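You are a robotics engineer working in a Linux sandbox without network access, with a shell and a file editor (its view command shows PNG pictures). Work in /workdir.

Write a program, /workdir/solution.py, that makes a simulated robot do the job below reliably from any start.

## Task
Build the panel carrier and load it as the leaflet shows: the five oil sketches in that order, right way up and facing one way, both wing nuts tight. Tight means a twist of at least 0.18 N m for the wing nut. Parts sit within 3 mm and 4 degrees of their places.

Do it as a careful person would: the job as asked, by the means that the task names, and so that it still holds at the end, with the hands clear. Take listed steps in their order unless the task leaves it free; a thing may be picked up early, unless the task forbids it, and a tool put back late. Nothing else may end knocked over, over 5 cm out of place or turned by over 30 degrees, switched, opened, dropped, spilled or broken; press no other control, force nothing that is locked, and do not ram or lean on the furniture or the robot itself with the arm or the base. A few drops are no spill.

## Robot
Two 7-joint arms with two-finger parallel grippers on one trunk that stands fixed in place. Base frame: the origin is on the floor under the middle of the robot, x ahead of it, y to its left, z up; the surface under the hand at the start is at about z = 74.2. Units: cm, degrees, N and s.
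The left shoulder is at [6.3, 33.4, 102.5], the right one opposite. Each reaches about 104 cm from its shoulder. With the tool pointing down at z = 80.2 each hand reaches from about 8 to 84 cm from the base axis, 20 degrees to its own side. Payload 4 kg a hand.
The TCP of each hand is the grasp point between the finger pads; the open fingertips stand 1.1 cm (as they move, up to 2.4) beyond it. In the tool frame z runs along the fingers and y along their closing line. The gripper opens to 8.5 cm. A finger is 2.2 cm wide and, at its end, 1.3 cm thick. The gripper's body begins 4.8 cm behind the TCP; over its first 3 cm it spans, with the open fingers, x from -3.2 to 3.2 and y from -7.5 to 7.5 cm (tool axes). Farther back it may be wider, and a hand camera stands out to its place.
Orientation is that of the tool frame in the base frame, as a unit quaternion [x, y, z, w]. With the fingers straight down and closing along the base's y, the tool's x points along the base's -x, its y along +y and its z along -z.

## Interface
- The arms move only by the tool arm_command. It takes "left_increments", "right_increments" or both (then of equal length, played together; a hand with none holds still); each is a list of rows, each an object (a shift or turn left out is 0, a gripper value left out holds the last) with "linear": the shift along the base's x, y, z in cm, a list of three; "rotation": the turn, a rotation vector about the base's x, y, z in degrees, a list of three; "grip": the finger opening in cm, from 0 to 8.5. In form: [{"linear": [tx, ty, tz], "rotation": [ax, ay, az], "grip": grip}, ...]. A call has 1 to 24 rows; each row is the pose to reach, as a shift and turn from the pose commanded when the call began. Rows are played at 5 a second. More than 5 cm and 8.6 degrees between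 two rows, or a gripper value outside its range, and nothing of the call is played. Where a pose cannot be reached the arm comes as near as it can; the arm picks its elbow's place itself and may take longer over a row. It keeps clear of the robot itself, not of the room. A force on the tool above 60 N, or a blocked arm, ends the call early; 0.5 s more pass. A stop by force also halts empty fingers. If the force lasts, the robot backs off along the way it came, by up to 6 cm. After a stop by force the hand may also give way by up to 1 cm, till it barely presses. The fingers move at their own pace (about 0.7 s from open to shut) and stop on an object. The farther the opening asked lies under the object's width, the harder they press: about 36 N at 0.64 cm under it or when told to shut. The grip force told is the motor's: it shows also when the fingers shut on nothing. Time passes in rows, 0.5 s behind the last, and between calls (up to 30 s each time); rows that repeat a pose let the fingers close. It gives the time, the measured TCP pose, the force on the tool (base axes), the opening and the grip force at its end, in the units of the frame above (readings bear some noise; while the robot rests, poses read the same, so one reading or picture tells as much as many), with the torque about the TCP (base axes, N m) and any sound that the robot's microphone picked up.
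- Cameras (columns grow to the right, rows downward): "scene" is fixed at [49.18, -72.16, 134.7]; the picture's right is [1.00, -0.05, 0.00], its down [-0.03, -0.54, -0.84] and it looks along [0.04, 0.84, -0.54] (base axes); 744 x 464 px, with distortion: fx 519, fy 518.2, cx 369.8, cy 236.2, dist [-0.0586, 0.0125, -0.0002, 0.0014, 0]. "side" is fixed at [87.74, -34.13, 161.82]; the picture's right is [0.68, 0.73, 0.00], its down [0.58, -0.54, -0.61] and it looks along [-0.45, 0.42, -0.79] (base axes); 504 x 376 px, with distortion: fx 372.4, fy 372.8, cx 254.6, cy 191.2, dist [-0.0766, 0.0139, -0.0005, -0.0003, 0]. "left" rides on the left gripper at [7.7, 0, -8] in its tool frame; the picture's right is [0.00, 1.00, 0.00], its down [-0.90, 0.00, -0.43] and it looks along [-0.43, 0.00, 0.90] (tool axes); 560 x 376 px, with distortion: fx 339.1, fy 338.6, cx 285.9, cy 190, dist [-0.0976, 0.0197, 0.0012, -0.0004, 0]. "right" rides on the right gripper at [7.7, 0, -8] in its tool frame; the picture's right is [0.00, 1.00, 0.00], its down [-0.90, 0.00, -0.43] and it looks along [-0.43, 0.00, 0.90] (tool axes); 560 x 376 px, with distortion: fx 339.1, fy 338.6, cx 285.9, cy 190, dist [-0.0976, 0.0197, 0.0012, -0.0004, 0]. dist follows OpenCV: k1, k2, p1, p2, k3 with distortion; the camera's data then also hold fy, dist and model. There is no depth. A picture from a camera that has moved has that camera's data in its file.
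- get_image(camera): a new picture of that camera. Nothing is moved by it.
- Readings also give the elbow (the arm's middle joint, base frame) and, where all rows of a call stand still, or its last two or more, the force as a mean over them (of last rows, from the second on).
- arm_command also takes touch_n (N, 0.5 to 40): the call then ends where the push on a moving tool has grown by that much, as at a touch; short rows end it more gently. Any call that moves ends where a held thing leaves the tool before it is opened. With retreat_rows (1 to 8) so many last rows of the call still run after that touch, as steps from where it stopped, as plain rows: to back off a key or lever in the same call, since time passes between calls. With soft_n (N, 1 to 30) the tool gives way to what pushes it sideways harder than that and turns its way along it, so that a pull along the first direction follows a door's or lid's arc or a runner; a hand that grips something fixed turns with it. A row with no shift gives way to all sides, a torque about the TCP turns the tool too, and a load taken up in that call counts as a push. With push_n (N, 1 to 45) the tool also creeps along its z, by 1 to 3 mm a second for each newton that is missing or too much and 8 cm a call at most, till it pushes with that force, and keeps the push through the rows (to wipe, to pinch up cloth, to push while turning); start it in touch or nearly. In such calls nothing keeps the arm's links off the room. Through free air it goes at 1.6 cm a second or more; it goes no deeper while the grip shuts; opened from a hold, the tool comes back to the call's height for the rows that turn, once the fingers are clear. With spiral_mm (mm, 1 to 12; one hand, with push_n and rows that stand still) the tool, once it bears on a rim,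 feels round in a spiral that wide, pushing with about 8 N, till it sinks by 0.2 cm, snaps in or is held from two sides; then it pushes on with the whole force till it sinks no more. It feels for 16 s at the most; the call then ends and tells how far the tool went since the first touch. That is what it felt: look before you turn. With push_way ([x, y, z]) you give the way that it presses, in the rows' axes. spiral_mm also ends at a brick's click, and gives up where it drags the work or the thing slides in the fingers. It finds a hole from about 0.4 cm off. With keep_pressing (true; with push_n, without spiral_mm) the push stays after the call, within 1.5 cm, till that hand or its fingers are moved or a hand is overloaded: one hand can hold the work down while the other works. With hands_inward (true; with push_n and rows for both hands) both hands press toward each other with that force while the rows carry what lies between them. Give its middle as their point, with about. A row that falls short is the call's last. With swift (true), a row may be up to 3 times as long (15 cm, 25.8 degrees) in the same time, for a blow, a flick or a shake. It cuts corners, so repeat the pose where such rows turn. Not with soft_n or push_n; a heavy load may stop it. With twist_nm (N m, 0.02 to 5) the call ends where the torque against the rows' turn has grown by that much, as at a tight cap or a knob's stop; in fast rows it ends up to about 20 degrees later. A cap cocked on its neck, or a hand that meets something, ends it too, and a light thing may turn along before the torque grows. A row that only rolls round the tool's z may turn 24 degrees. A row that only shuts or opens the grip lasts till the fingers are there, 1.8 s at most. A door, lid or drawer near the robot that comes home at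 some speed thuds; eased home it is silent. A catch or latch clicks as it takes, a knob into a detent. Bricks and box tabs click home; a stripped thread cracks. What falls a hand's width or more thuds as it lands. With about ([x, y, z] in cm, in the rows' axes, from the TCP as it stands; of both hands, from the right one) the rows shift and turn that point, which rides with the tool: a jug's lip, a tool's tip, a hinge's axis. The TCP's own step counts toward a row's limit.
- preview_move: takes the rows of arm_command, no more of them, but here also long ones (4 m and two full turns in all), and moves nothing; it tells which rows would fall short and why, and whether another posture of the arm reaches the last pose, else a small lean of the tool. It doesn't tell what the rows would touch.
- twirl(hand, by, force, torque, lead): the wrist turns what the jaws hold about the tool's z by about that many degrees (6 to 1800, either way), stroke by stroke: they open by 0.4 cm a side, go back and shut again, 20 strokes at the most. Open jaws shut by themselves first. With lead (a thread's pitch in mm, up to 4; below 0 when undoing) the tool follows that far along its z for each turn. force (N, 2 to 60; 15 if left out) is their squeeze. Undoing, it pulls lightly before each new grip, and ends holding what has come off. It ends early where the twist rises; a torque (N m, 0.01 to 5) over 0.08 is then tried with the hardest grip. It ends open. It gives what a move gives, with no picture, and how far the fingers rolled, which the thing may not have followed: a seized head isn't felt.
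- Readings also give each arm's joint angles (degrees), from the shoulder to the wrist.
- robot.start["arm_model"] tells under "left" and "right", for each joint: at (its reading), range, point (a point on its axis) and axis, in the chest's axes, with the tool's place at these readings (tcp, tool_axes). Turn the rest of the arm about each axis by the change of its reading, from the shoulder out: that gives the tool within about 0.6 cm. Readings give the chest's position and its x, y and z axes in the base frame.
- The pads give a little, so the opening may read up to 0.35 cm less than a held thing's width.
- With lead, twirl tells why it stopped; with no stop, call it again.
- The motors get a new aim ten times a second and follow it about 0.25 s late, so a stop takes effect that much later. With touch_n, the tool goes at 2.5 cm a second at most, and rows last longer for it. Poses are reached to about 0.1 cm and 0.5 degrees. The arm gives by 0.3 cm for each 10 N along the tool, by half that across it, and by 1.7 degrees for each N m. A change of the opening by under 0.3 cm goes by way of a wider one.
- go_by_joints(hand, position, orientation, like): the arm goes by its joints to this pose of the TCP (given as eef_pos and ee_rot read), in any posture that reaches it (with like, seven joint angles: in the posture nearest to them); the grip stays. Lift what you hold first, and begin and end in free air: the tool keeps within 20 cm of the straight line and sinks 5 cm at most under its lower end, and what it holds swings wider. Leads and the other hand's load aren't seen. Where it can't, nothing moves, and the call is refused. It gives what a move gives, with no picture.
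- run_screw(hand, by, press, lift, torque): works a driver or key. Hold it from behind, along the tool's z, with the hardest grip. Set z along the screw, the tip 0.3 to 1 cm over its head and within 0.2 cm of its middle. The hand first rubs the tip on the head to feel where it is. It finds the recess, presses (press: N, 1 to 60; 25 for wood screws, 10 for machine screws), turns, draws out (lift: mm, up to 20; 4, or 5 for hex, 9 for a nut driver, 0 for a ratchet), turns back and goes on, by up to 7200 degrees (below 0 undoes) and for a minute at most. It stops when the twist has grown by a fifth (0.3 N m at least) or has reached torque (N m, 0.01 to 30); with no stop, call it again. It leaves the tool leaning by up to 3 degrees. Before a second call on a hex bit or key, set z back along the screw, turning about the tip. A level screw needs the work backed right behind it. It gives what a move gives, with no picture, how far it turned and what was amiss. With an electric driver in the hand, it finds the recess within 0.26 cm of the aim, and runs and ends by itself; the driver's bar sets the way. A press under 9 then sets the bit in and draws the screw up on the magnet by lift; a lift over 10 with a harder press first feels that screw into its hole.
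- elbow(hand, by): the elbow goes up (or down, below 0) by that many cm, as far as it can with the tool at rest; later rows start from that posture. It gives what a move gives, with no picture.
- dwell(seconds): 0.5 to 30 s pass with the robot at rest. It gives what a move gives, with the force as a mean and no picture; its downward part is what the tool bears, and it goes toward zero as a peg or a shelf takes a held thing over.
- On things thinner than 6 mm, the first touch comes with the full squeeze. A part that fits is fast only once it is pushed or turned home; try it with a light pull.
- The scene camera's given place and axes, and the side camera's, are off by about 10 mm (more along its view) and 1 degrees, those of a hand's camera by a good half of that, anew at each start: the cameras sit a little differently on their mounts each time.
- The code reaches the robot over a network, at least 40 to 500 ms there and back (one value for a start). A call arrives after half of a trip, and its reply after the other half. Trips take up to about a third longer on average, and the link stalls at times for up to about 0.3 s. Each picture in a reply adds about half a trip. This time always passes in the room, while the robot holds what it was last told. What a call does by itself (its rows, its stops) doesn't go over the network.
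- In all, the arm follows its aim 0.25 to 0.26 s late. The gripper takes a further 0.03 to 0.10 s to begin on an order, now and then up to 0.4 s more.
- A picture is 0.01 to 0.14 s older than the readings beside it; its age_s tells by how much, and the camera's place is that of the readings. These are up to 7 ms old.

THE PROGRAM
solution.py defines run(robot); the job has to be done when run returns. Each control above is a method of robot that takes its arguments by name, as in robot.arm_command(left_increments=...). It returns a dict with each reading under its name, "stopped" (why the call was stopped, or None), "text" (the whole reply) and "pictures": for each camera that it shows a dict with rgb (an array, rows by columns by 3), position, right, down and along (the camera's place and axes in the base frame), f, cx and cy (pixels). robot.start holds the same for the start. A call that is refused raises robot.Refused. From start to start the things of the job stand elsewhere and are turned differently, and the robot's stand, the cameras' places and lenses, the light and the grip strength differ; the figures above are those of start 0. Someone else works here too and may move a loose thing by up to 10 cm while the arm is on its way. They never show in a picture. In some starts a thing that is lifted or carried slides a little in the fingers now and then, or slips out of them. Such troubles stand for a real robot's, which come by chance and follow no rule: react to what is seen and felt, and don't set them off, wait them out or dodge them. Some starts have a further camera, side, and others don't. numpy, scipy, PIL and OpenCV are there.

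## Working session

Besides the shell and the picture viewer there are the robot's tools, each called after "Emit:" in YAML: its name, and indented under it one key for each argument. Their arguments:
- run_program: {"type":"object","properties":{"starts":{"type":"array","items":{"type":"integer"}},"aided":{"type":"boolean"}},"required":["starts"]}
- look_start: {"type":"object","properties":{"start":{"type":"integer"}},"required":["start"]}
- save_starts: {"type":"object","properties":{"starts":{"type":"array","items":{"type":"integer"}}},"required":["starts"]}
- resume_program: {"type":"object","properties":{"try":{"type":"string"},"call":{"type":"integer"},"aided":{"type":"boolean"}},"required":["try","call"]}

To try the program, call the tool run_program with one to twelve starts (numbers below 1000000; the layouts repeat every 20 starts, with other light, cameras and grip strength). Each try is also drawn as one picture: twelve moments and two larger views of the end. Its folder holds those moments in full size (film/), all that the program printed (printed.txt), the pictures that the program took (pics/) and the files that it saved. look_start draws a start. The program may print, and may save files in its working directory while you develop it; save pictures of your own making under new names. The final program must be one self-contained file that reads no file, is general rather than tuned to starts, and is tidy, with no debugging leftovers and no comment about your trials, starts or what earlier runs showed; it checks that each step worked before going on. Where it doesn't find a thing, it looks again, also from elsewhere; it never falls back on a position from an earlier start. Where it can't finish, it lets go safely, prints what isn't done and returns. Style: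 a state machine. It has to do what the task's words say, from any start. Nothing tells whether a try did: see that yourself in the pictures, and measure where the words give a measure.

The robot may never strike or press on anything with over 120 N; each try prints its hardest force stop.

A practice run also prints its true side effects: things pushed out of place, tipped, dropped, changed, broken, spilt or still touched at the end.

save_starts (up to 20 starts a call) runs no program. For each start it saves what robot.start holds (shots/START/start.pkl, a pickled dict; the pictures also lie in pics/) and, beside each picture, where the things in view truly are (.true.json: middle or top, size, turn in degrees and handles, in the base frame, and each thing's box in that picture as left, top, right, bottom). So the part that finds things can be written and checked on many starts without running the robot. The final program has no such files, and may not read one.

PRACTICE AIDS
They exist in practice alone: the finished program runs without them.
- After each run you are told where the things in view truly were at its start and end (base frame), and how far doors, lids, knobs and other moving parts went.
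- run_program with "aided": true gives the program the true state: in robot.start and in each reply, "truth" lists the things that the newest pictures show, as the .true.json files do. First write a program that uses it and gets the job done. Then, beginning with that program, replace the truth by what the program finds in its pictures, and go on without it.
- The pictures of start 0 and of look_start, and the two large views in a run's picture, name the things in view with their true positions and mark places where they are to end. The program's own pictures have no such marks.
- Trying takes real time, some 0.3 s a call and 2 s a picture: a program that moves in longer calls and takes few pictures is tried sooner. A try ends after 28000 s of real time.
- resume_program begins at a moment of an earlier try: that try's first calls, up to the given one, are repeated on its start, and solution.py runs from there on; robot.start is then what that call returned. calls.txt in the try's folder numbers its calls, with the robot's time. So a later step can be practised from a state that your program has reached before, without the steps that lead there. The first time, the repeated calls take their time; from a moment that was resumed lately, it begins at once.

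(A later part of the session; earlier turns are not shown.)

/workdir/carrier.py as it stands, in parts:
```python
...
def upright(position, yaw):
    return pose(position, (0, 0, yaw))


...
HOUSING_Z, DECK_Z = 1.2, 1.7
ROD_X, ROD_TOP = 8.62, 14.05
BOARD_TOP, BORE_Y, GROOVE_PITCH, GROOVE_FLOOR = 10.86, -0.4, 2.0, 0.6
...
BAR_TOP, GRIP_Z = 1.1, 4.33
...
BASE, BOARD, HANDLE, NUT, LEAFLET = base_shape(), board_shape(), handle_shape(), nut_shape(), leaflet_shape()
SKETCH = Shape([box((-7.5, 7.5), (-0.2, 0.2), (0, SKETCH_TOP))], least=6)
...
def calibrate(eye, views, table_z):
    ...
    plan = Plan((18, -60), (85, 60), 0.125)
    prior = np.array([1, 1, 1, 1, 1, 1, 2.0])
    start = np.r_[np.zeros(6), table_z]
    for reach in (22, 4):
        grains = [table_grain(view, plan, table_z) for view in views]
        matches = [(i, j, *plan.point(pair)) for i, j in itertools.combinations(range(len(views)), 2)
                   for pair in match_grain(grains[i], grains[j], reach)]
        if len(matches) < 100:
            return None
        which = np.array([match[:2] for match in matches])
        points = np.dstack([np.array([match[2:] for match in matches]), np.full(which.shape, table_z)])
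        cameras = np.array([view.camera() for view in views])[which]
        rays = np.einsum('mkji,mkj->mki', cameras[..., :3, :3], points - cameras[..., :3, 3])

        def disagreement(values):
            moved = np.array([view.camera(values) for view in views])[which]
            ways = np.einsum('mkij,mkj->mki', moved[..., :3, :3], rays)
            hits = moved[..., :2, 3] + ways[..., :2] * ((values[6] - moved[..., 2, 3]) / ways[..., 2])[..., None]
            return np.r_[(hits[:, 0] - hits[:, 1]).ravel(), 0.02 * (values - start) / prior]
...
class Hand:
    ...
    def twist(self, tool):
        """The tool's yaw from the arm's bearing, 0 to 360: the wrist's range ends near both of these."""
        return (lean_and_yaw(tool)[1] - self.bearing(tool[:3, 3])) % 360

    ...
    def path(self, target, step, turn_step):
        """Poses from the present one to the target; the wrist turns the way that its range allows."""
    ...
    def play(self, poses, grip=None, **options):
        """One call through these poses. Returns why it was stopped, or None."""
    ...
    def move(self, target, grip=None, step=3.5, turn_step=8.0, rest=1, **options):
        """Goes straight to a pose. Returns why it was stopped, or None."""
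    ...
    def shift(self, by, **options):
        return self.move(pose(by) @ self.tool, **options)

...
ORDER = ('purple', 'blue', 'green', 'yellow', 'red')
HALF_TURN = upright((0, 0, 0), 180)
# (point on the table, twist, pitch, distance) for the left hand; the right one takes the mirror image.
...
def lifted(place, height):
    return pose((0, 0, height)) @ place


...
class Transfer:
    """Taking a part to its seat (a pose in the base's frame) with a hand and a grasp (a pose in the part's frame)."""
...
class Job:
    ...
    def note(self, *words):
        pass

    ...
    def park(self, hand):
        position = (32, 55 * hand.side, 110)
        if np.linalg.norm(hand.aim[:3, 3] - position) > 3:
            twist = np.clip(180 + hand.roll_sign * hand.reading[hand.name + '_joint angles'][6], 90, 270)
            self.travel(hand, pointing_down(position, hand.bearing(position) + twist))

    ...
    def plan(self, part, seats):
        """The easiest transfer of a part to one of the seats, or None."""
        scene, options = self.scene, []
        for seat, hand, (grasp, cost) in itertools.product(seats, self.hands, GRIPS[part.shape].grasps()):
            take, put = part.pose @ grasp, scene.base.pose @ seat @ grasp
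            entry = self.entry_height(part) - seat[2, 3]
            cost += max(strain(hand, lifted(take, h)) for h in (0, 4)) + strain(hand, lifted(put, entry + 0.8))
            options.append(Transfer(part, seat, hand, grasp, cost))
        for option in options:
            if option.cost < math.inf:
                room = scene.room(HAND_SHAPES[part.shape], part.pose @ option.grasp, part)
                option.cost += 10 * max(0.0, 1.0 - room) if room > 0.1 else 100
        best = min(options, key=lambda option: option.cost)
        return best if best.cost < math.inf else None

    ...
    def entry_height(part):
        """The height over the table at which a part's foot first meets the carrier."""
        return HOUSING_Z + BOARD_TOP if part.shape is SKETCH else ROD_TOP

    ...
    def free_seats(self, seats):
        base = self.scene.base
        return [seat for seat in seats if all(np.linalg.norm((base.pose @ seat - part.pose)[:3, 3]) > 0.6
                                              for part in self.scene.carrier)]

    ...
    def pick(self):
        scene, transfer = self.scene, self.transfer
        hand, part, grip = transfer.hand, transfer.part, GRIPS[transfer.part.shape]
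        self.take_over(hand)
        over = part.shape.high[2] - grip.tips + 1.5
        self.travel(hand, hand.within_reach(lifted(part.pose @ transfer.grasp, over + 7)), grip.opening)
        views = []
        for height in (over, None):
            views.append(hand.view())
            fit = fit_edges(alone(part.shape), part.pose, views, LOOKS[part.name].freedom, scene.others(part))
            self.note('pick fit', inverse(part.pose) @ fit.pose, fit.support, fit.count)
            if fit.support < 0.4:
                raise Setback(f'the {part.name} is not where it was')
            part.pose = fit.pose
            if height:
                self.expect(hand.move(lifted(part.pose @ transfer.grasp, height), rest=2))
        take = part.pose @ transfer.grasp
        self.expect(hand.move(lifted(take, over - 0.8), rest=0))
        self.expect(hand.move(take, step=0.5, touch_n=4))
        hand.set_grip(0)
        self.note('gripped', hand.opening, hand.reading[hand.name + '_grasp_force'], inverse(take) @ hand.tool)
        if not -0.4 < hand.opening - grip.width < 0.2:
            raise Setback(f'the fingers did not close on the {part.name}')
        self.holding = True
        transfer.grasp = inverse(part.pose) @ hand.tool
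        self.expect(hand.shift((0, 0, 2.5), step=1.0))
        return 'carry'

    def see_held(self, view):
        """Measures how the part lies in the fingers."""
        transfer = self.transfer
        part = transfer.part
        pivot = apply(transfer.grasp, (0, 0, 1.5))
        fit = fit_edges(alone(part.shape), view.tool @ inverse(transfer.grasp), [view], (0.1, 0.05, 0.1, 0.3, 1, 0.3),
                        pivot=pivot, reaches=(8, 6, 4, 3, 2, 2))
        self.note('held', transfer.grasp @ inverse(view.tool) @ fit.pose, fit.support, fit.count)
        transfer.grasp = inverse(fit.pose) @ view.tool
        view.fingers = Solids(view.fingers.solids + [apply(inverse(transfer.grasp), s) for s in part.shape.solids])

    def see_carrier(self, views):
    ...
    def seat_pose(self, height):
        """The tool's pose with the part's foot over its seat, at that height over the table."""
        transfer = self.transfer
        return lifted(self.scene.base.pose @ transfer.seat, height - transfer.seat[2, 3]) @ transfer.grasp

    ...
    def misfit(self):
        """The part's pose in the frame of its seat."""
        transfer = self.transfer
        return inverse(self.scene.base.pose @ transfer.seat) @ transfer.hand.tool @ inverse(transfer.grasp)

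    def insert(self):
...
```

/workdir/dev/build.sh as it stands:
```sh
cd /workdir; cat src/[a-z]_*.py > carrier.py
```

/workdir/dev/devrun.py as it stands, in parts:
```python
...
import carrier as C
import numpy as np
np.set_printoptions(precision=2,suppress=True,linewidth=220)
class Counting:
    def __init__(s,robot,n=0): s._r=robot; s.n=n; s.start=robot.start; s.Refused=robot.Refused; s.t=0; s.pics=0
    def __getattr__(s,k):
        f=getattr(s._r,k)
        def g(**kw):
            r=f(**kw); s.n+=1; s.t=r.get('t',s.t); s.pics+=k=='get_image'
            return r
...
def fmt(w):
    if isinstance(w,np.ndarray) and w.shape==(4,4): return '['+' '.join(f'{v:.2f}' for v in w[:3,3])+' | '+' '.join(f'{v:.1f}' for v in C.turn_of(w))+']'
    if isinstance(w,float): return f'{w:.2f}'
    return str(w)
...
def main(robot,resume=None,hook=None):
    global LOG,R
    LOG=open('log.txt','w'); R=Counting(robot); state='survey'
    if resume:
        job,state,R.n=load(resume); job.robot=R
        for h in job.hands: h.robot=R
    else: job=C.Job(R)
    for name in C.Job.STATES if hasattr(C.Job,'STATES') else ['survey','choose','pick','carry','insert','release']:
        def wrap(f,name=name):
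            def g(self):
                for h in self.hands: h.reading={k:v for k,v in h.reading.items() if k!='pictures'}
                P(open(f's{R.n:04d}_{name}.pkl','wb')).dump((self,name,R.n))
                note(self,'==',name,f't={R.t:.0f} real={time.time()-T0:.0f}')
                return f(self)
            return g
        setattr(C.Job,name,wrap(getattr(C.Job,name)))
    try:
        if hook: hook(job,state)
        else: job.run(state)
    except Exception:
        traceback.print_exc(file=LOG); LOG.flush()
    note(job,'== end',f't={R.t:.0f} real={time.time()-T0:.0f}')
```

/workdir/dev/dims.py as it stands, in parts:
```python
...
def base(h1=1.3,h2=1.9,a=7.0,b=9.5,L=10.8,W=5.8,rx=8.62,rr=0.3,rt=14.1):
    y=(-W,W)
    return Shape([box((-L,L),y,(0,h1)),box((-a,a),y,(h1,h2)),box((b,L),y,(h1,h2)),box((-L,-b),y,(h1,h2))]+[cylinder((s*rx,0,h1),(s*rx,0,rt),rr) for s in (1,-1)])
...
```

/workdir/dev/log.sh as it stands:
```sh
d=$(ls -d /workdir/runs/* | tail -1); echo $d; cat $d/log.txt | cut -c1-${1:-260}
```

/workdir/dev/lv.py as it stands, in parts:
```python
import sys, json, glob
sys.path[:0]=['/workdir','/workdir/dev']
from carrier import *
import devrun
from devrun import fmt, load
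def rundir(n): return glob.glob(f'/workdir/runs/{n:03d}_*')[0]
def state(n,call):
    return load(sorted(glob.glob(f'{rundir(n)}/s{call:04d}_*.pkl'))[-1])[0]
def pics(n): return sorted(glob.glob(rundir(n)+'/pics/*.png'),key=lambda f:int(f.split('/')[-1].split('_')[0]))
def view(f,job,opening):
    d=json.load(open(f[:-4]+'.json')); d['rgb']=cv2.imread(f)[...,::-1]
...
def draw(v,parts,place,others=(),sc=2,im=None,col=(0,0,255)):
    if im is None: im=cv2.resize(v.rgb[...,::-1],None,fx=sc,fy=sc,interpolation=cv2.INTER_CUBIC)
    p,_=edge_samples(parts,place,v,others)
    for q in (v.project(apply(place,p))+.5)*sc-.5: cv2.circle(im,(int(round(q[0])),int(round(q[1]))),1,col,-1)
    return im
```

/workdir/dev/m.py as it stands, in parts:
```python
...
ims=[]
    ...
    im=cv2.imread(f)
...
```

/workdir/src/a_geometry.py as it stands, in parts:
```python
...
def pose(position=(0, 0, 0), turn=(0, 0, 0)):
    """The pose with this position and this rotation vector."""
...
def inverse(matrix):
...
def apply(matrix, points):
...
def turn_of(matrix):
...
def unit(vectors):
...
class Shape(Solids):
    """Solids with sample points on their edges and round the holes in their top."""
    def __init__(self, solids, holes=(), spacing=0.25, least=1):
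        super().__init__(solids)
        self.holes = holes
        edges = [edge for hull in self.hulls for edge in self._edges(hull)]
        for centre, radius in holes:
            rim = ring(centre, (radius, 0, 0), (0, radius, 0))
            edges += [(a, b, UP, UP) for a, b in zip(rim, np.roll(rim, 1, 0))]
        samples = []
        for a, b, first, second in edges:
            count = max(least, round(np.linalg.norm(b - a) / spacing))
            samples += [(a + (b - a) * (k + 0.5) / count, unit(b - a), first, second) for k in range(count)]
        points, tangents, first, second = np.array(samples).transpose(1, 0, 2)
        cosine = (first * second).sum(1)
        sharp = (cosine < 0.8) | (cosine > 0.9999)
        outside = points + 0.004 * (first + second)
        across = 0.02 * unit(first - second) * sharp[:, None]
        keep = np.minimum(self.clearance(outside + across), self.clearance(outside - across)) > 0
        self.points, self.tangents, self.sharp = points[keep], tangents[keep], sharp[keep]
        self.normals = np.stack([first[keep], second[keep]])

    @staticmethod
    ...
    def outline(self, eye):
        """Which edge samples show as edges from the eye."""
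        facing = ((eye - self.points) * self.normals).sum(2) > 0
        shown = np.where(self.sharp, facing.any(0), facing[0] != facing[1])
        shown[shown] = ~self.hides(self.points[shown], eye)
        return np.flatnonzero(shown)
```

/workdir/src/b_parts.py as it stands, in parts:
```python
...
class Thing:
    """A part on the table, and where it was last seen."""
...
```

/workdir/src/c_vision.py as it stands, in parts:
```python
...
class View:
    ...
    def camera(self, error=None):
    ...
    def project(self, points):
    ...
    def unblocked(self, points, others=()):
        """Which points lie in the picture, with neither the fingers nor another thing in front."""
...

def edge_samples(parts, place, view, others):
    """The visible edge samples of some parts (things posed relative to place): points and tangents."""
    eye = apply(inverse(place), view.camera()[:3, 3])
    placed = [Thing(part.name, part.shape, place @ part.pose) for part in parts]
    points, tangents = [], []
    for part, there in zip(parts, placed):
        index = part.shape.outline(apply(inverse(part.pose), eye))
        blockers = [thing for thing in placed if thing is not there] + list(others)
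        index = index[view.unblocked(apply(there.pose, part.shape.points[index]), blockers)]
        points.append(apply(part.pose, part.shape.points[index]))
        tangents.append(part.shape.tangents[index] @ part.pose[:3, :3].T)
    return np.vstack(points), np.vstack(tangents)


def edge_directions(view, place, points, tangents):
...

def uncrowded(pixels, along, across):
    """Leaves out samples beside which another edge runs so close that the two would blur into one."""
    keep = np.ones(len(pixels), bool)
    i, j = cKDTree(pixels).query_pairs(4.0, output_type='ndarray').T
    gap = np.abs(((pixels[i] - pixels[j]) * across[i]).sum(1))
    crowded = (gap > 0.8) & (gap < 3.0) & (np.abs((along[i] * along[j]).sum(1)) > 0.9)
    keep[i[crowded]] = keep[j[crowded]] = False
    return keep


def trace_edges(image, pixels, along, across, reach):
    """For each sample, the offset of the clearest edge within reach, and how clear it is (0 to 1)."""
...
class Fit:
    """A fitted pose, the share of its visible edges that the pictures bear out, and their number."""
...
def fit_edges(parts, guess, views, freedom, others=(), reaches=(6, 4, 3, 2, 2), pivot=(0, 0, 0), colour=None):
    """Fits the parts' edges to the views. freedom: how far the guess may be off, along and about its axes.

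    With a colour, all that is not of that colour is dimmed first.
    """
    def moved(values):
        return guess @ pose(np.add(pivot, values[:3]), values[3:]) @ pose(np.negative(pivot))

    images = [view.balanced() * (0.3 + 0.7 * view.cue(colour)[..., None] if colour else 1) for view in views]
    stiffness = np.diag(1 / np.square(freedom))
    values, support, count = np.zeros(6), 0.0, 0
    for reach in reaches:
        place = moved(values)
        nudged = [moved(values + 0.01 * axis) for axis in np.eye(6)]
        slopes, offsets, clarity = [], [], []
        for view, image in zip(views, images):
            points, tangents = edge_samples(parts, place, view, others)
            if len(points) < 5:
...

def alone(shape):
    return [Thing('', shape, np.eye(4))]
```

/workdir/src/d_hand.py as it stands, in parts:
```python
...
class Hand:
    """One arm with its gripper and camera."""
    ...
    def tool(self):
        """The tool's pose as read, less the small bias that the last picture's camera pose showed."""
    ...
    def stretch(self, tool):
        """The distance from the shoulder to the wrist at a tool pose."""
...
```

```bash
cd /workdir/dev; cat > t1.py <<'E'
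from lv import *
P=pics(8); ims=[]
for call,ks in((92,(-6,-5)),(113,(-2,-1))):
    job=state(8,call); tr=job.transfer
    for k in ks:
        v=view(P[k],job,0.4); g=v.tool@inverse(tr.grasp)
        for im in (cv2.resize(v.rgb[...,::-1],None,fx=8,fy=8,interpolation=cv2.INTER_CUBIC),draw(v,alone(SKETCH),g,sc=8)):
            ims.append(im[::-1,::-1][8*280:8*345,8*262:8*286])
cv2.imwrite('/workdir/view/a.png',np.hstack(ims))
E
python t1.py
```

```text
(no output)
```

View /workdir/view/a.png

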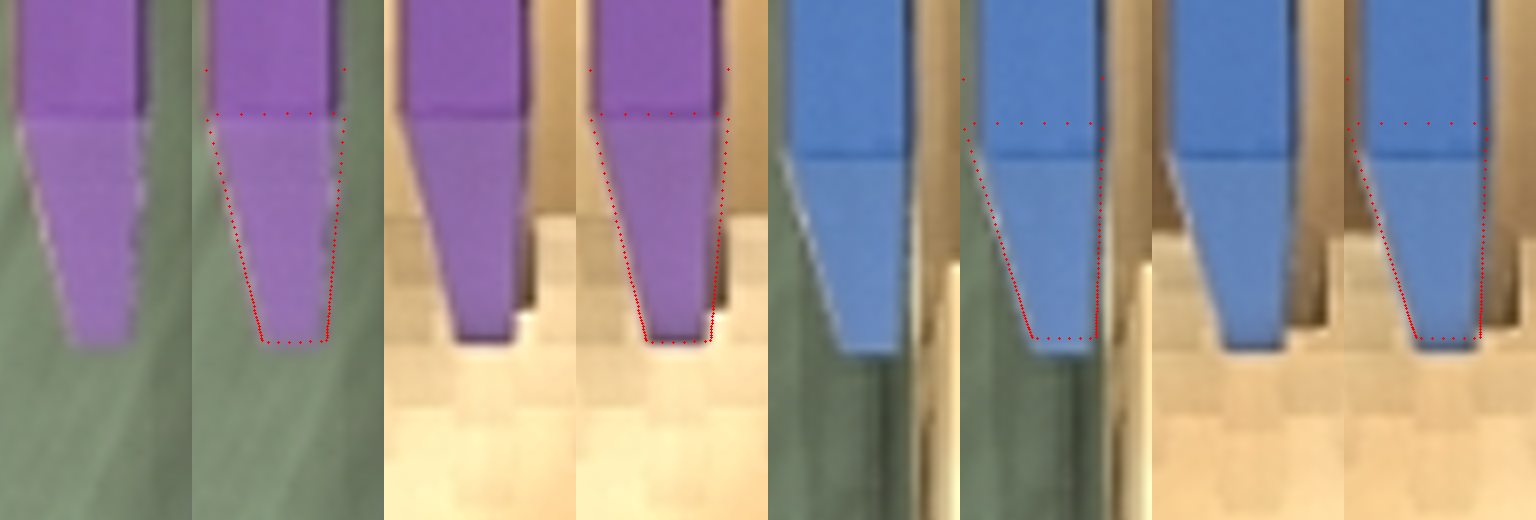

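```bash
cd /workdir; python - <<'E'
s=open('src/a_geometry.py').read()
a=s.index("        samples = []\n"); b=s.index("        cosine = ")
s=s[:a]+'''        samples, weights = [], []
        for a, b, first, second in edges:
            count = max(least, round(np.linalg.norm(b - a) / spacing))
            samples += [(a + (b - a) * (k + 0.5) / count, unit(b - a), first, second) for k in range(count)]
            weights += [min(1.0, (6 / count) ** 0.5)] * count
        points, tangents, first, second = np.array(samples).transpose(1, 0, 2)
'''+s[b:]
s=s.replace("        self.normals = np.stack([first[keep], second[keep]])\n","        self.normals, self.weights = np.stack([first[keep], second[keep]]), np.array(weights)[keep]\n")
s=s.replace('''        """Which edge samples show as edges from the eye."""''','''        """The edge samples that show from the eye, as rows: point, tangent, outward way on a silhouette, weight."""''')
s=s.replace('''        return np.flatnonzero(shown)
''','''        outward = self.normals.sum(0) * (facing[0] != facing[1])[:, None]
        return np.c_[self.points, self.tangents, outward, self.weights][shown]
''')
open('src/a_geometry.py','w').write(s)

s=open('src/c_vision.py').read()
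a=s.index("def edge_samples("); b=s.index("def uncrowded(")
s=s[:a]+'''def edge_samples(parts, place, view, others):
    """The visible edge samples of some parts (things posed relative to place), as Shape.outline gives them."""
    placed = [Thing(part.name, part.shape, place @ part.pose) for part in parts]
    samples = []
    for part, there in zip(parts, placed):
        rows = part.shape.outline(apply(inverse(there.pose), view.camera()[:3, 3]))
        blockers = [thing for thing in placed if thing is not there] + list(others)
        rows = rows[view.unblocked(apply(there.pose, rows[:, :3]), blockers)]
        turn = part.pose[:3, :3].T
        samples.append(np.c_[apply(part.pose, rows[:, :3]), rows[:, 3:6] @ turn, rows[:, 6:9] @ turn, rows[:, 9]])
    return np.vstack(samples)


'''+s[b:]
a=s.index("    stiffness = np.diag"); b=s.index("def alone(")
s=s[:a]+'''    # The seventh value is how many pixels too wide a silhouette looks.
    stiffness = np.diag(0.3 / np.square([*freedom, 0.5]))
    values, support, count = np.zeros(7), 0.0, 0
    for reach in reaches:
        place = moved(values)
        nudged = [moved(values + 0.01 * axis) for axis in np.eye(7)[:6]]
        rows = []
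        for view, image in zip(views, images):
            samples = edge_samples(parts, place, view, others)
            if len(samples) < 5:
                continue
            points = samples[:, :3]
            pixels = view.project(apply(place, points))
            along = unit(view.project(apply(place, points + 0.01 * samples[:, 3:6])) - pixels)
            across = along[:, ::-1] * (-1, 1)
            shifted = [apply(n, points) for n in nudged] + [apply(place, points + 0.01 * samples[:, 6:9])]
            slopes = ((view.project(np.array(shifted)) - pixels) * across).sum(2).T / 0.01
            slopes[:, 6] = np.sign(slopes[:, 6])
            offsets, clarity = trace_edges(image, pixels + values[6] * slopes[:, 6:] * across, along, across, reach)
            rows.append(np.c_[slopes, offsets, clarity, samples[:, 9]][uncrowded(pixels, along, across)])
        rows = np.vstack(rows + [np.zeros((0, 10))])
        if len(rows) < 10:
            return Fit(guess, 0.0, 0)
        slopes, (offsets, clarity, weights) = rows[:, :7], rows[:, 7:].T
        change = np.zeros(7)
        for scale in np.geomspace(reach, max(0.7, reach / 4), 8):
            weighted = slopes * (weights * clarity / (1 + ((offsets - slopes @ change) / scale) ** 2))[:, None]
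            change = np.linalg.solve(weighted.T @ slopes + stiffness, weighted.T @ offsets - stiffness @ values)
        values = values + change
        support = float(np.average((np.abs(offsets - slopes @ change) < 1) * clarity, weights=weights))
        count = len(rows)
    return Fit(moved(values), support, count)


'''+s[b:]
s=s.replace("values[:3]), values[3:]) @ pose(np.neg","values[:3]), values[3:6]) @ pose(np.neg")
open('src/c_vision.py','w').write(s)
E
sh dev/build.sh; cd dev; sed -i 's/p,_=edge_samples(parts,place,v,others)/p=edge_samples(parts,place,v,others)[:,:3]/' lv.py; cat > t1.py <<'E'
from lv import *
P=pics(8)
for call,ks in((92,(-6,-5)),(113,(-2,-1))):
    job=state(8,call); tr=job.transfer
    for k in ks:
      for col in (None,tr.part.name):
        v=view(P[k],job,0.4); print(P[k][-13:],col,end=' ')
        for d in (pose(),pose((.3,0,0)),pose((-.3,0,0)),pose((0,0,9),(0,2,0))@pose((0,0,-9)),pose((0,0,9),(0,-2,0))@pose((0,0,-9))):
            g=v.tool@inverse(tr.grasp)
            f=fit_edges(alone(SKETCH),g@d,[v],(0.3,0.05,0.03,0.3,2,0.3),pivot=apply(tr.grasp,(0,0,1.5)),reaches=(12,8,6,4,3,2,2),colour=col)
            e=inverse(g)@f.pose; print(e[:3,3].round(2),turn_of(e)[1].round(1),round(f.support,2),end=' | ')
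        print()
E
python t1.py
```

```text
118_right.png None [-0.04  0.02 -0.01] 0.2 0.63 | [-0.04  0.02 -0.01] 0.2 0.63 | [-0.05  0.02 -0.01] 0.2 0.64 | [-0.05  0.02  0.04] 0.2 0.63 | [-0.04  0.02 -0.06] 0.2 0.64 | 
118_right.png purple [-0.02 -0.01 -0.  ] 0.0 0.91 | [-0.02 -0.01 -0.  ] 0.0 0.91 | [-0.02 -0.01 -0.  ] 0.0 0.91 | [-0.02 -0.01  0.05] 0.0 0.91 | [-0.01 -0.01 -0.05] 0.0 0.91 | 
121_right.png None [-0.03 -0.01 -0.  ] 0.1 0.8 | [-0.03 -0.01 -0.  ] 0.1 0.8 | [-0.04  0.06  0.03] -1.3 0.73 | [-0.03 -0.01  0.05] 0.1 0.8 | [-0.02 -0.01 -0.05] 0.1 0.8 | 
121_right.png purple [-0.02 -0.01 -0.  ] -0.0 0.89 | [-0.02 -0.01 -0.  ] -0.0 0.89 | [-0.02 -0.01 -0.  ] -0.0 0.89 | [-0.02 -0.01  0.05] -0.0 0.89 | [-0.01 -0.01 -0.05] -0.0 0.89 | 
141_right.png None [-0.09 -0.02 -0.  ] -0.1 0.89 | [-0.09 -0.03 -0.01] 0.1 0.85 | [-0.09 -0.02 -0.  ] -0.1 0.89 | [-0.1  -0.03  0.05] -0.1 0.89 | [-0.09 -0.02 -0.05] -0.1 0.9 | 
141_right.png blue [-0.14 -0.01 -0.01] 0.2 0.93 | [-0.14 -0.01 -0.01] 0.2 0.93 | [-0.14 -0.01 -0.01] 0.2 0.93 | [-0.14 -0.01  0.04] 0.2 0.93 | [-0.13 -0.01 -0.06] 0.2 0.93 | 
144_right.png None [-0.11  0.01 -0.  ] 0.0 0.94 | [-0.11  0.01 -0.  ] 0.0 0.94 | [-0.01 -0.07  0.03] -1.0 0.7 | [-0.12  0.01  0.05] 0.0 0.94 | [ 0.01 -0.09 -0.04] -0.6 0.75 | 
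144_right.png blue [-0.07 -0.    0.  ] -0.2 0.93 | [-0.07 -0.    0.  ] -0.2 0.93 | [-0.07 -0.    0.01] -0.2 0.93 | [-0.07 -0.    0.06] -0.2 0.92 | [-0.06  0.   -0.05] -0.2 0.93 | 
```

```bash
cd /workdir; python - <<'E'
s=open('src/f_job.py').read()
s=s.replace("hand.aim","hand.tool")
s=s.replace("if not np.allclose(goal, hand.tool, atol=0.01) and not np.allclose(goal, target, atol=0.01):","if min(np.abs(goal - other).max() for other in (hand.tool, target)) > 0.2:")
s=s.replace('''[view], (0.1, 0.05, 0.1, 0.3, 1, 0.3),
                        pivot=pivot, reaches=(8, 6, 4, 3, 2, 2))''','''[view], (0.3, 0.05, 0.05, 0.3, 2, 0.3),
                        pivot=pivot, reaches=(12, 8, 6, 4, 3, 2, 2), colour=part.name if part.shape is SKETCH else None)''')
s=s.replace("hand.move(want @ inverse(hand.tool) @ hand.tool, rest=1)","hand.move(want, rest=1)")
open('src/f_job.py','w').write(s)
E
sh dev/build.sh; cat > solution.py <<'E'
import sys
sys.path.insert(0,'/workdir/dev')
import devrun
from carrier import *
def hook(job,state):
    h=job.transfer.hand; entry=job.entry_height(job.transfer.part)
    def look():
        v=h.view(); job.see_held(v); job.see_carrier([v])
    def down(off):
        o=job.scene.base.pose@job.transfer.seat; o=pose(o[:3,:3]@np.r_[off,0])
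        h.move(o@job.seat_pose(entry+1.2),rest=0)
        h.move(o@job.seat_pose(entry+0.7),rest=0)
        h.move(o@job.seat_pose(entry+0.25),rest=0); a=job.misfit()
        st=h.shift((0,0,-1.0),step=0.1,touch_n=2.5)
        job.note('off',off,'before',a,'TOUCH' if st else 'in',job.misfit(),h.force)
        return st
    for off in [(0,0),(.07,0),(-.07,0),(0,.07),(0,-.07),(.12,0),(-.12,0),(0,.12),(0,-.12),(.2,0),(0,-.2)]:
        down(off); h.shift((0,0,1.2),step=.5)
    look()
    for off in [(.2,0),(0,-.2),(-.2,.2)]:
        if down(off):
            t=job.robot.t; st=h.play([h.tool]*4,push_n=6,spiral_mm=3); job.note('spiral',st[30:90],job.misfit(),h.force,job.robot.t-t)
        h.move(lifted(h.tool,entry+.6-1.2-job.misfit()[2,3]),step=1); look()
def run(robot):
    devrun.main(robot,'/workdir/runs/008_start1/s0045_insert.pkl',hook)
E
ls runs/008_start1/*.pkl | tr '\n' ' '; sed -n '44,46p' runs/008_start1/calls.txt
```

```text
runs/008_start1/s0000_survey.pkl runs/008_start1/s0030_choose.pkl runs/008_start1/s0030_pick.pkl runs/008_start1/s0038_carry.pkl runs/008_start1/s0045_insert.pkl runs/008_start1/s0056_release.pkl runs/008_start1/s0058_choose.pkl runs/008_start1/s0058_pick.pkl runs/008_start1/s0067_carry.pkl runs/008_start1/s0074_insert.pkl runs/008_start1/s0078_release.pkl runs/008_start1/s0080_choose.pkl runs/008_start1/s0080_pick.pkl runs/008_start1/s0092_carry.pkl runs/008_start1/s0099_insert.pkl runs/008_start1/s0102_release.pkl runs/008_start1/s0104_choose.pkl runs/008_start1/s0104_pick.pkl runs/008_start1/s0113_carry.pkl runs/008_start1/s0119_insert.pkl 44 114.1 s arm_command
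45 114.5 s get_image
46 116.2 s arm_command
```

Emit:
resume_program:
  try: "runs/008_start1"
  call: 45

```text
start 1: the program ran to its end; ended at 255 s after 77 calls; force stops 0; side effects: carrier end is still touched; picture: runs/009_start1/film.png
truly, at the start (base frame, cm): carrier base middle [45.4, -1.4, 81.3], turned -64.0 degrees; grooved end board middle [36.0, 27.0, 79.6], turned 64.0 degrees; grooved end board middle [36.7, 36.2, 79.6], turned -109.0 degrees; purple oil sketch middle [44.6, -23.6, 79.8], turned -99.0 degrees; blue oil sketch middle [55.7, -25.4, 79.8], turned -99.0 degrees; green oil sketch middle [39.1, -22.8, 79.8], turned -99.0 degrees; yellow oil sketch middle [61.2, -26.2, 79.8], turned -99.0 degrees; red oil sketch middle [50.2, -24.5, 79.8], turned -99.0 degrees; carrying handle middle [52.5, 31.5, 76.7], turned -90.0 degrees; wing nut middle [62.2, 14.0, 75.3], turned -51.0 degrees; wing nut middle [61.5, -13.1, 75.3], turned -37.0 degrees; slotted drying stand middle [50.2, -24.5, 75.4], turned -99.0 degrees; leaflet middle [81.7, 0.9, 87.5], turned -79.0 degrees
truly, at the end (base frame, cm): carrier base middle [45.5, -1.4, 81.3], turned -64.0 degrees; grooved end board middle [42.0, 5.8, 94.2], turned 117.0 degrees; grooved end board middle [36.7, 36.2, 79.6], turned -109.0 degrees; purple oil sketch middle [44.6, -23.6, 79.8], turned -99.0 degrees; blue oil sketch middle [55.7, -25.4, 79.8], turned -99.0 degrees; green oil sketch middle [39.1, -22.8, 79.8], turned -99.0 degrees; yellow oil sketch middle [61.2, -26.2, 79.8], turned -99.0 degrees; red oil sketch middle [50.2, -24.5, 79.8], turned -99.0 degrees; carrying handle middle [52.5, 31.5, 76.7], turned -90.0 degrees; wing nut middle [62.2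, 14.0, 75.3], turned -51.0 degrees; wing nut middle [61.5, -13.1, 75.3], turned -37.0 degrees; slotted drying stand middle [50.2, -24.5, 75.4], turned -99.0 degrees; leaflet middle [81.7, 0.9, 87.5], turned -79.0 degrees
```

```bash
sh /workdir/dev/log.sh
```

```text
/workdir/runs/009_start1
49 p0 off (0, 0) before [-0.08 -0.05 13.04 | -0.2 -0.2 -0.0] in [-0.08 -0.02 11.98 | -0.2 -0.2 -0.0] [ 0.4 -0.8 -2. ]
54 p0 off (0.07, 0) before [-0.04 0.11 13.12 | 0.2 0.1 0.1] TOUCH [0.05 0.10 12.81 | 0.4 0.3 -0.0] [-0.3  0.5 -1.3]
59 p0 off (-0.07, 0) before [-0.21 0.21 13.10 | 0.2 0.1 0.3] TOUCH [-0.21 0.23 12.96 | 0.2 0.1 0.3] [ 0.1  0.5 -1.9]
64 p0 off (0, 0.07) before [0.09 0.15 13.06 | -0.2 -0.1 0.3] TOUCH [0.06 0.14 12.92 | -0.2 -0.2 0.3] [ 0.7  0.3 -1.8]
69 p0 off (0, -0.07) before [0.03 -0.05 13.09 | -0.2 -0.2 -0.1] in [0.01 -0.04 12.12 | -0.2 -0.2 -0.1] [-0.3 -0.1 -1.1]
74 p0 off (0.12, 0) before [0.11 0.16 13.17 | 0.2 0.1 -0.2] TOUCH [0.05 0.12 12.83 | 0.2 0.1 -0.2] [-0.6  0.1 -2.8]
79 p0 off (-0.12, 0) before [-0.08 0.13 13.09 | 0.3 0.1 -0.1] TOUCH [-0.22 0.12 12.89 | 0.2 0.1 -0.1] [ 0.9  0.4 -1.5]
84 p0 off (0, 0.12) before [-0.09 0.18 13.11 | -0.2 -0.2 -0.1] in [-0.05 0.12 12.12 | -0.2 -0.2 -0.1] [-0.3 -0.1 -1.9]
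89 p0 off (0, -0.12) before [-0.03 0.03 13.02 | 0.0 -0.1 -0.2] in [0.02 0.09 12.09 | 0.0 -0.1 -0.1] [ 0.   0.  -1.9]
94 p0 off (0.2, 0) before [0.10 0.12 13.17 | -0.1 -0.1 -0.1] TOUCH [0.08 0.12 12.77 | -0.1 -0.1 -0.1] [ 0.6  0.7 -0.9]
99 p0 off (0, -0.2) before [-0.07 -0.15 13.04 | -0.1 -0.1 0.3] TOUCH [-0.02 -0.13 12.90 | -0.1 -0.1 0.3] [ 0.3 -0.1 -0.9]
101 p1 held [0.04 0.03 0.02 | 0.3 -0.2 -0.1] 0.92 187
101 p1 carrier [0.02 -0.03 -0.08 | -0.1 0.0 0.0] 0.87 379
105 p1 off (0.2, 0) before [0.26 0.14 13.14 | -0.0 0.2 0.3] TOUCH [0.20 0.13 13.01 | -0.0 0.2 0.3] [-0.6 -0.3 -0.7]
106 p1 spiral  [0.15 0.10 4.99 | -0.0 0.2 0.3] [ 0.15  0.17 -1.75] 12.80
108 p2 held [-0.03 -0.03 -0.01 | -0.3 0.2 -0.0] 0.72 187
108 p2 carrier [-0.06 -0.08 0.02 | 0.0 -0.0 0.6] 0.84 383
112 p2 off (0, -0.2) before [-0.06 -0.09 13.06 | 0.4 0.1 0.3] TOUCH [0.03 -0.17 12.98 | 0.3 0.0 0.2] [0.  0.3 0. ]
113 p2 spiral  [-0.14 0.19 4.91 | 0.9 1.1 0.2] [-0.35  0.19 -0.46] 10.50
115 p3 held [-0.01 -0.02 0.01 | -0.2 0.1 0.1] 0.67 187
115 p3 carrier [0.07 0.08 -0.01 | -0.0 -0.1 -0.3] 0.91 511
119 p3 off (-0.2, 0.2) before [-0.11 0.21 13.05 | -0.3 -0.5 0.1] TOUCH [-0.11 0.16 12.90 | -0.3 -0.5 0.1] [-0.1 -0.7 -0.9]
120 p3 spiral  [-0.07 0.17 4.93 | -0.2 -0.5 0.1] [-0.27 -0.01 -1.68] 12.90
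122 p4 held [0.03 0.03 0.01 | 0.2 -0.2 0.0] 0.91 187
122 p4 carrier [0.10 0.04 -0.01 | -0.0 -0.0 -0.3] 0.83 379
122 p4 == end t=254 real=258
```

```bash
cd /workdir; python - <<'E'
s=open('src/f_job.py').read()
s=s.replace('''        else:
            return None
        self.note('transfer',''','''        elif nuts:
            seats = self.free_seats([pose((side * ROD_X, 0, NUT_SEAT_Z)) for side in (-1, 1)])
            pairings = [[self.plan(nut, [seat @ upright((0, 0, 0), yaw) for yaw in range(0, 360, 20)])
                         for nut, seat in zip(nuts, order)] for order in itertools.permutations(seats)]
            self.transfer = min(pairings, key=lambda pairing: sum(t.cost if t else 1000 for t in pairing))[0]
        else:
            return None
        self.note('transfer',''')
s=s.replace('''            options.append(Transfer(part, seat, hand, grasp, cost))
''','''            if part.shape is NUT:
                cost += abs(hand.twist(put) - 270) / 20
            options.append(Transfer(part, seat, hand, grasp, cost))
''')
s=s.replace('''        for option in options:
            if option.cost < math.inf:
''','''        options = sorted(options, key=lambda option: option.cost)[:24]
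        for option in options:
            if option.cost < math.inf:
''')
s=s.replace("HALF_TURN = ","NUT_SEAT_Z = HOUSING_Z + BOARD_TOP + BAR_TOP\nHALF_TURN = ",1)
open('src/f_job.py','w').write(s)
E
sh dev/build.sh; cat > solution.py <<'E'
import sys
sys.path.insert(0,'/workdir/dev')
import devrun, carrier
from carrier import *
def hook(job,state):
    carrier.ORDER=()
    while state and not (state=='insert' and job.transfer.part.shape is NUT): state=getattr(job,state)()
    job.insert_nut=lambda:0
    devrun.P(open('nut.pkl','wb')).dump((job,'insert',job.robot.n))
def run(robot):
    devrun.main(robot,'/workdir/runs/008_start1/s0080_choose.pkl',hook)
E
```

```text
(no output)
```

Emit:
resume_program:
  try: "runs/008_start1"
  call: 80

```text
start 1: the program ran to its end; ended at 178 s after 1 calls; force stops 0; side effects: none; picture: runs/010_start1/film.png
truly, at the start (base frame, cm): carrier base middle [45.4, -1.4, 81.3], turned -64.0 degrees; grooved end board middle [36.0, 27.0, 79.6], turned 64.0 degrees; grooved end board middle [36.7, 36.2, 79.6], turned -109.0 degrees; purple oil sketch middle [44.6, -23.6, 79.8], turned -99.0 degrees; blue oil sketch middle [55.7, -25.4, 79.8], turned -99.0 degrees; green oil sketch middle [39.1, -22.8, 79.8], turned -99.0 degrees; yellow oil sketch middle [61.2, -26.2, 79.8], turned -99.0 degrees; red oil sketch middle [50.2, -24.5, 79.8], turned -99.0 degrees; carrying handle middle [52.5, 31.5, 76.7], turned -90.0 degrees; wing nut middle [62.2, 14.0, 75.3], turned -51.0 degrees; wing nut middle [61.5, -13.1, 75.3], turned -37.0 degrees; slotted drying stand middle [50.2, -24.5, 75.4], turned -99.0 degrees; leaflet middle [81.7, 0.9, 87.5], turned -79.0 degrees
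truly, at the end (base frame, cm): carrier base middle [45.5, -1.3, 81.3], turned -63.0 degrees; grooved end board middle [41.9, 6.0, 81.0], turned 117.0 degrees; grooved end board middle [49.2, -8.6, 81.0], turned -63.0 degrees; purple oil sketch middle [44.6, -23.6, 79.8], turned -99.0 degrees; blue oil sketch middle [55.7, -25.4, 79.8], turned -99.0 degrees; green oil sketch middle [39.1, -22.8, 79.8], turned -99.0 degrees; yellow oil sketch middle [61.2, -26.2, 79.8], turned -99.0 degrees; red oil sketch middle [50.2, -24.5, 79.8], turned -99.0 degrees; carrying handle middle [52.5, 31.5, 76.7], turned -90.0 degrees; wing nut middle [62.2, 14.0, 75.3], turned -51.0 degrees; wing nut middle [61.5, -13.1, 75.3], turned -37.0 degrees; slotted drying stand middle [50.2, -24.5, 75.4], turned -99.0 degrees; leaflet middle [81.7, 0.9, 87.5], turned -79.0 degrees
```

```bash
sh /workdir/dev/log.sh; cd /workdir; d=$(ls -d runs/* | tail -1);  python dev/m.py a 3 1 1 $(ls $d/pics/*.png | tail -9)
```

```text
/workdir/runs/010_start1
80 p0 == choose t=0 real=71
80 p0 transfer handle left [0.00 0.00 12.06 | 0.0 0.0 180.0] [-1.70 0.00 2.46 | 0.0 180.0 0.0] 0.19
80 p0 == pick t=0 real=71
Traceback (most recent call last):
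  File "/workdir/dev/devrun.py", line 47, in main
    if hook: hook(job,state)
             ~~~~^^^^^^^^^^^
  File "solution.py", line 7, in hook
    while state and not (state=='insert' and job.transfer.part.shape is NUT): state=getattr(job,state)()
                                                                                    ~~~~~~~~~~~~~~~~~~^^
  File "/workdir/dev/devrun.py", line 43, in g
    return f(self)
  File "/workdir/carrier.py", line 1036, in pick
    self.travel(hand, hand.within_reach(lifted(part.pose @ transfer.grasp, over + 7)), grip.opening)
    ~~~~~~~~~~~^^^^^^^^^^^^^^^^^^^^^^^^^^^^^^^^^^^^^^^^^^^^^^^^^^^^^^^^^^^^^^^^^^^^^^^^^^^^^^^^^^^^^
  File "/workdir/carrier.py", line 936, in travel
    self.expect(hand.move(goal, rest=0))
    ~~~~~~~~~~~^^^^^^^^^^^^^^^^^^^^^^^^^
  File "/workdir/carrier.py", line 942, in expect
    raise Setback(f'a move was stopped: {stopped}')
carrier.Setback: a move was stopped: fell short
81 p0 == end t=178 real=72ls: cannot access 'runs/010_start1/pics/*.png': No such file or directory
Traceback (most recent call last):
  File "/workdir/dev/m.py", line 11, in <module>
    H=max(i.shape[0] for i in ims);W=max(i.shape[1] for i in ims)
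ValueError: max() iterable argument is empty
```

View /workdir/view/a.png

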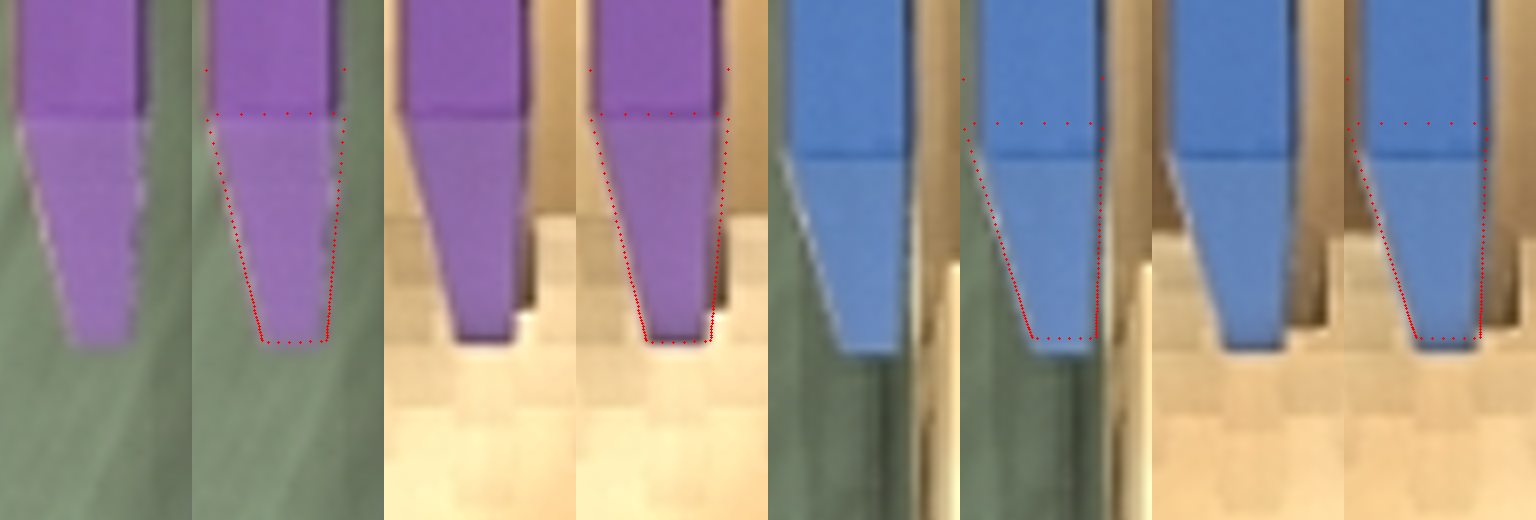

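```bash
cd /workdir; tail -4 runs/010_start1/calls.txt; sed -n '77,82p' runs/008_start1/calls.txt; cd dev; python -c "
from lv import *
j=state(8,80)
for h in j.hands: print(h.name,fmt(h.tool),fmt(h.bias),h.reading['t'],h.reading[h.name+'_joint angles'],h.twist(h.tool),h.roll_sign)
j=state(10,80); h=j.transfer.hand; T=j.transfer.part.pose@j.transfer.grasp; print(fmt(T),h.twist(T),h.stretch(T))
"
```

```text
78 173.1 s arm_command
79 174.4 s arm_command
80 176.9 s arm_command
81 178.0 s arm_command
77 173.3 s arm_command
78 176.9 s arm_command
79 179.2 s arm_command
80 181.9 s arm_command
81 183.1 s arm_command
82 186.8 s arm_command
right [31.99 -54.70 110.04 | 77.2 -162.5 0.6] [-0.05 0.06 -0.03 | 0.2 0.0 -0.0] 37.7 [-13.9, 3.2, 28.0, 93.6, -1.3, 83.5, -87.1] 89.88360736308502 1.0
left [49.19 -8.44 91.49 | 174.5 41.1 0.3] [0.12 -0.06 0.06 | -0.2 0.1 -0.0] 181.9 [45.4, 44.8, 3.5, 63.3, -2.8, 71.3, -68.6] 250.67930363420905 -1.0
[52.51 29.75 76.70 | 127.0 -127.5 0.1] 94.45051844779901 46.95612235772419
```

```bash
cd /workdir; python - <<'E'
s=open('dev/devrun.py').read()
s=s.replace("        for h in job.hands: h.robot=R\n","""        for h in job.hands:
            h.robot=R
            if 'left_eef_pos' in robot.start:
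                old=h.tool; h.reading=robot.start; note(job,'resume diff',C.inverse(old)@h.tool)
""")
s=s.replace("import numpy as np\n","import numpy as np\n_play=C.Hand.play\ndef play(self,poses,*a,**k):\n    r=_play(self,poses,*a,**k)\n    if r=='fell short': note(None,'FELL SHORT',poses[-1],self.tool,self.stretch(poses[-1]),self.twist(poses[-1]),self.reading[self.name+'_joint angles'],self.reading['text'][-250:])\n    return r\nC.Hand.play=play\n")
open('dev/devrun.py','w').write(s)
E
```

```text
(no output)
```

Emit:
resume_program:
  try: "runs/008_start1"
  call: 80

```text
start 1: the program ran to its end; ended at 256 s after 42 calls; force stops 0; side effects: carrier nut is still touched; picture: runs/011_start1/film.png
truly, at the start (base frame, cm): carrier base middle [45.4, -1.4, 81.3], turned -64.0 degrees; grooved end board middle [36.0, 27.0, 79.6], turned 64.0 degrees; grooved end board middle [36.7, 36.2, 79.6], turned -109.0 degrees; purple oil sketch middle [44.6, -23.6, 79.8], turned -99.0 degrees; blue oil sketch middle [55.7, -25.4, 79.8], turned -99.0 degrees; green oil sketch middle [39.1, -22.8, 79.8], turned -99.0 degrees; yellow oil sketch middle [61.2, -26.2, 79.8], turned -99.0 degrees; red oil sketch middle [50.2, -24.5, 79.8], turned -99.0 degrees; carrying handle middle [52.5, 31.5, 76.7], turned -90.0 degrees; wing nut middle [62.2, 14.0, 75.3], turned -51.0 degrees; wing nut middle [61.5, -13.1, 75.3], turned -37.0 degrees; slotted drying stand middle [50.2, -24.5, 75.4], turned -99.0 degrees; leaflet middle [81.7, 0.9, 87.5], turned -79.0 degrees
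truly, at the end (base frame, cm): carrier base middle [45.5, -1.3, 81.3], turned -63.0 degrees; grooved end board middle [41.9, 6.0, 81.0], turned 117.0 degrees; grooved end board middle [49.2, -8.6, 81.0], turned -63.0 degrees; purple oil sketch middle [44.6, -23.6, 79.8], turned -99.0 degrees; blue oil sketch middle [55.7, -25.4, 79.8], turned -99.0 degrees; green oil sketch middle [39.1, -22.8, 79.8], turned -99.0 degrees; yellow oil sketch middle [61.2, -26.2, 79.8], turned -99.0 degrees; red oil sketch middle [50.2, -24.5, 79.8], turned -99.0 degrees; carrying handle middle [45.6, -1.3, 88.9], turned -63.0 degrees; wing nut middle [62.2, 14.0, 75.3], turned -51.0 degrees; wing nut middle [49.6, -9.2, 89.7], turned 117.0 degrees; slotted drying stand middle [50.2, -24.5, 75.4], turned -99.0 degrees; leaflet middle [81.7, 0.9, 87.5], turned -79.0 degrees
```

```bash
sh /workdir/dev/log.sh; cd /workdir; d=$(ls -d runs/* | tail -1);  python dev/m.py a 3 1 1 $(ls $d/pics/*.png | tail -9)
```

```text
/workdir/runs/011_start1
80 p0 resume diff [0.01 -0.05 -0.01 | -0.3 -0.2 0.4]
80 p0 resume diff [0.02 0.10 -0.77 | 0.3 0.3 0.1]
80 p0 == choose t=0 real=1
80 p0 transfer handle left [0.00 0.00 12.06 | 0.0 0.0 180.0] [-1.70 0.00 2.46 | 0.0 180.0 0.0] 0.19
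80 p0 == pick t=0 real=1
83 p1 pick fit [0.05 0.05 -0.06 | 0.0 -0.1 -0.0] 0.86 425
85 p2 pick fit [0.01 0.01 -0.02 | 0.0 -0.0 -0.0] 0.81 704
88 p2 gripped 2.97 34.00 [-0.04 0.12 -0.17 | 0.3 0.1 0.2]
89 p2 == carry t=193 real=16
92 p3 held [-0.03 0.13 0.02 | -0.0 -0.1 -0.4] 0.40 154
92 p3 carrier [0.05 0.03 0.05 | -0.2 -0.0 0.5] 0.73 264
95 p4 held [0.12 -0.01 0.03 | -0.0 -0.6 -0.2] 0.43 152
95 p4 carrier [-0.00 -0.04 0.06 | -0.1 0.0 -0.1] 0.82 477
95 p4 == insert t=203 real=30
95 p4 align [0.08 0.11 2.61 | 0.0 -0.7 0.1]
96 p4 align [-0.05 -0.08 2.26 | -0.2 0.1 0.0]
97 p4 align [0.01 0.07 2.25 | -0.2 0.1 0.0]
98 p4 align [0.05 0.01 2.24 | 0.3 0.4 0.2]
99 p4 align [-0.04 -0.06 2.29 | -0.0 -0.4 -0.5]
100 p4 align [-0.01 0.01 2.20 | -0.2 0.2 0.2]
101 p4 down None [0.12 0.04 0.99 | -0.2 0.2 0.0] [ 1.1 -0.8 -0.6]
102 p4 home stopped in row 4 (left hand): the force on the tool changed by as much as was asked; the commanded pose now lies on the row's line, as far along as the tool got [0.01 0.03 0.02 | -0.2 -0.2 0.0] [-1.1 -0.7  0.9]
102 p4 == release t=215 real=43
104 p4 == choose t=219 real=47
104 p4 transfer nut right [8.62 0.00 13.16 | 0.0 0.0 0.0] [-0.00 0.00 2.56 | 0.0 180.0 0.0] 100.39
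104 p4 == pick t=219 real=48
109 p5 pick fit [0.18 -0.03 -0.15 | 0.0 -0.0 -0.5] 0.82 168
111 p6 pick fit [-0.09 0.01 0.34 | -0.0 0.0 0.0] 0.70 316
114 p6 gripped 1.67 34.10 [0.12 -0.03 -0.08 | -0.1 0.3 0.1]
115 p6 == carry t=243 real=69
119 p7 held [-0.11 -0.02 0.11 | 0.1 -3.2 0.3] 0.66 125
119 p7 carrier [0.00 0.13 -0.03 | 0.0 0.3 -0.1] 0.81 618
122 p8 held [0.04 0.01 -0.01 | 0.2 -0.9 0.0] 0.62 125
122 p8 carrier [-0.02 -0.02 0.01 | -0.1 0.0 -0.0] 0.78 1302
Traceback (most recent call last):
  File "/workdir/dev/devrun.py", line 56, in main
    if hook: hook(job,state)
             ~~~~^^^^^^^^^^^
  File "solution.py", line 9, in hook
    devrun.P(open('nut.pkl','wb')).dump((job,'insert',job.robot.n))
    ~~~~~~~~~~~~~~~~~~~~~~~~~~~~~~~~~~~^^^^^^^^^^^^^^^^^^^^^^^^^^^^
AttributeError: Can't get local object 'hook.<locals>.<lambda>'
122 p8 == end t=256 real=88
```

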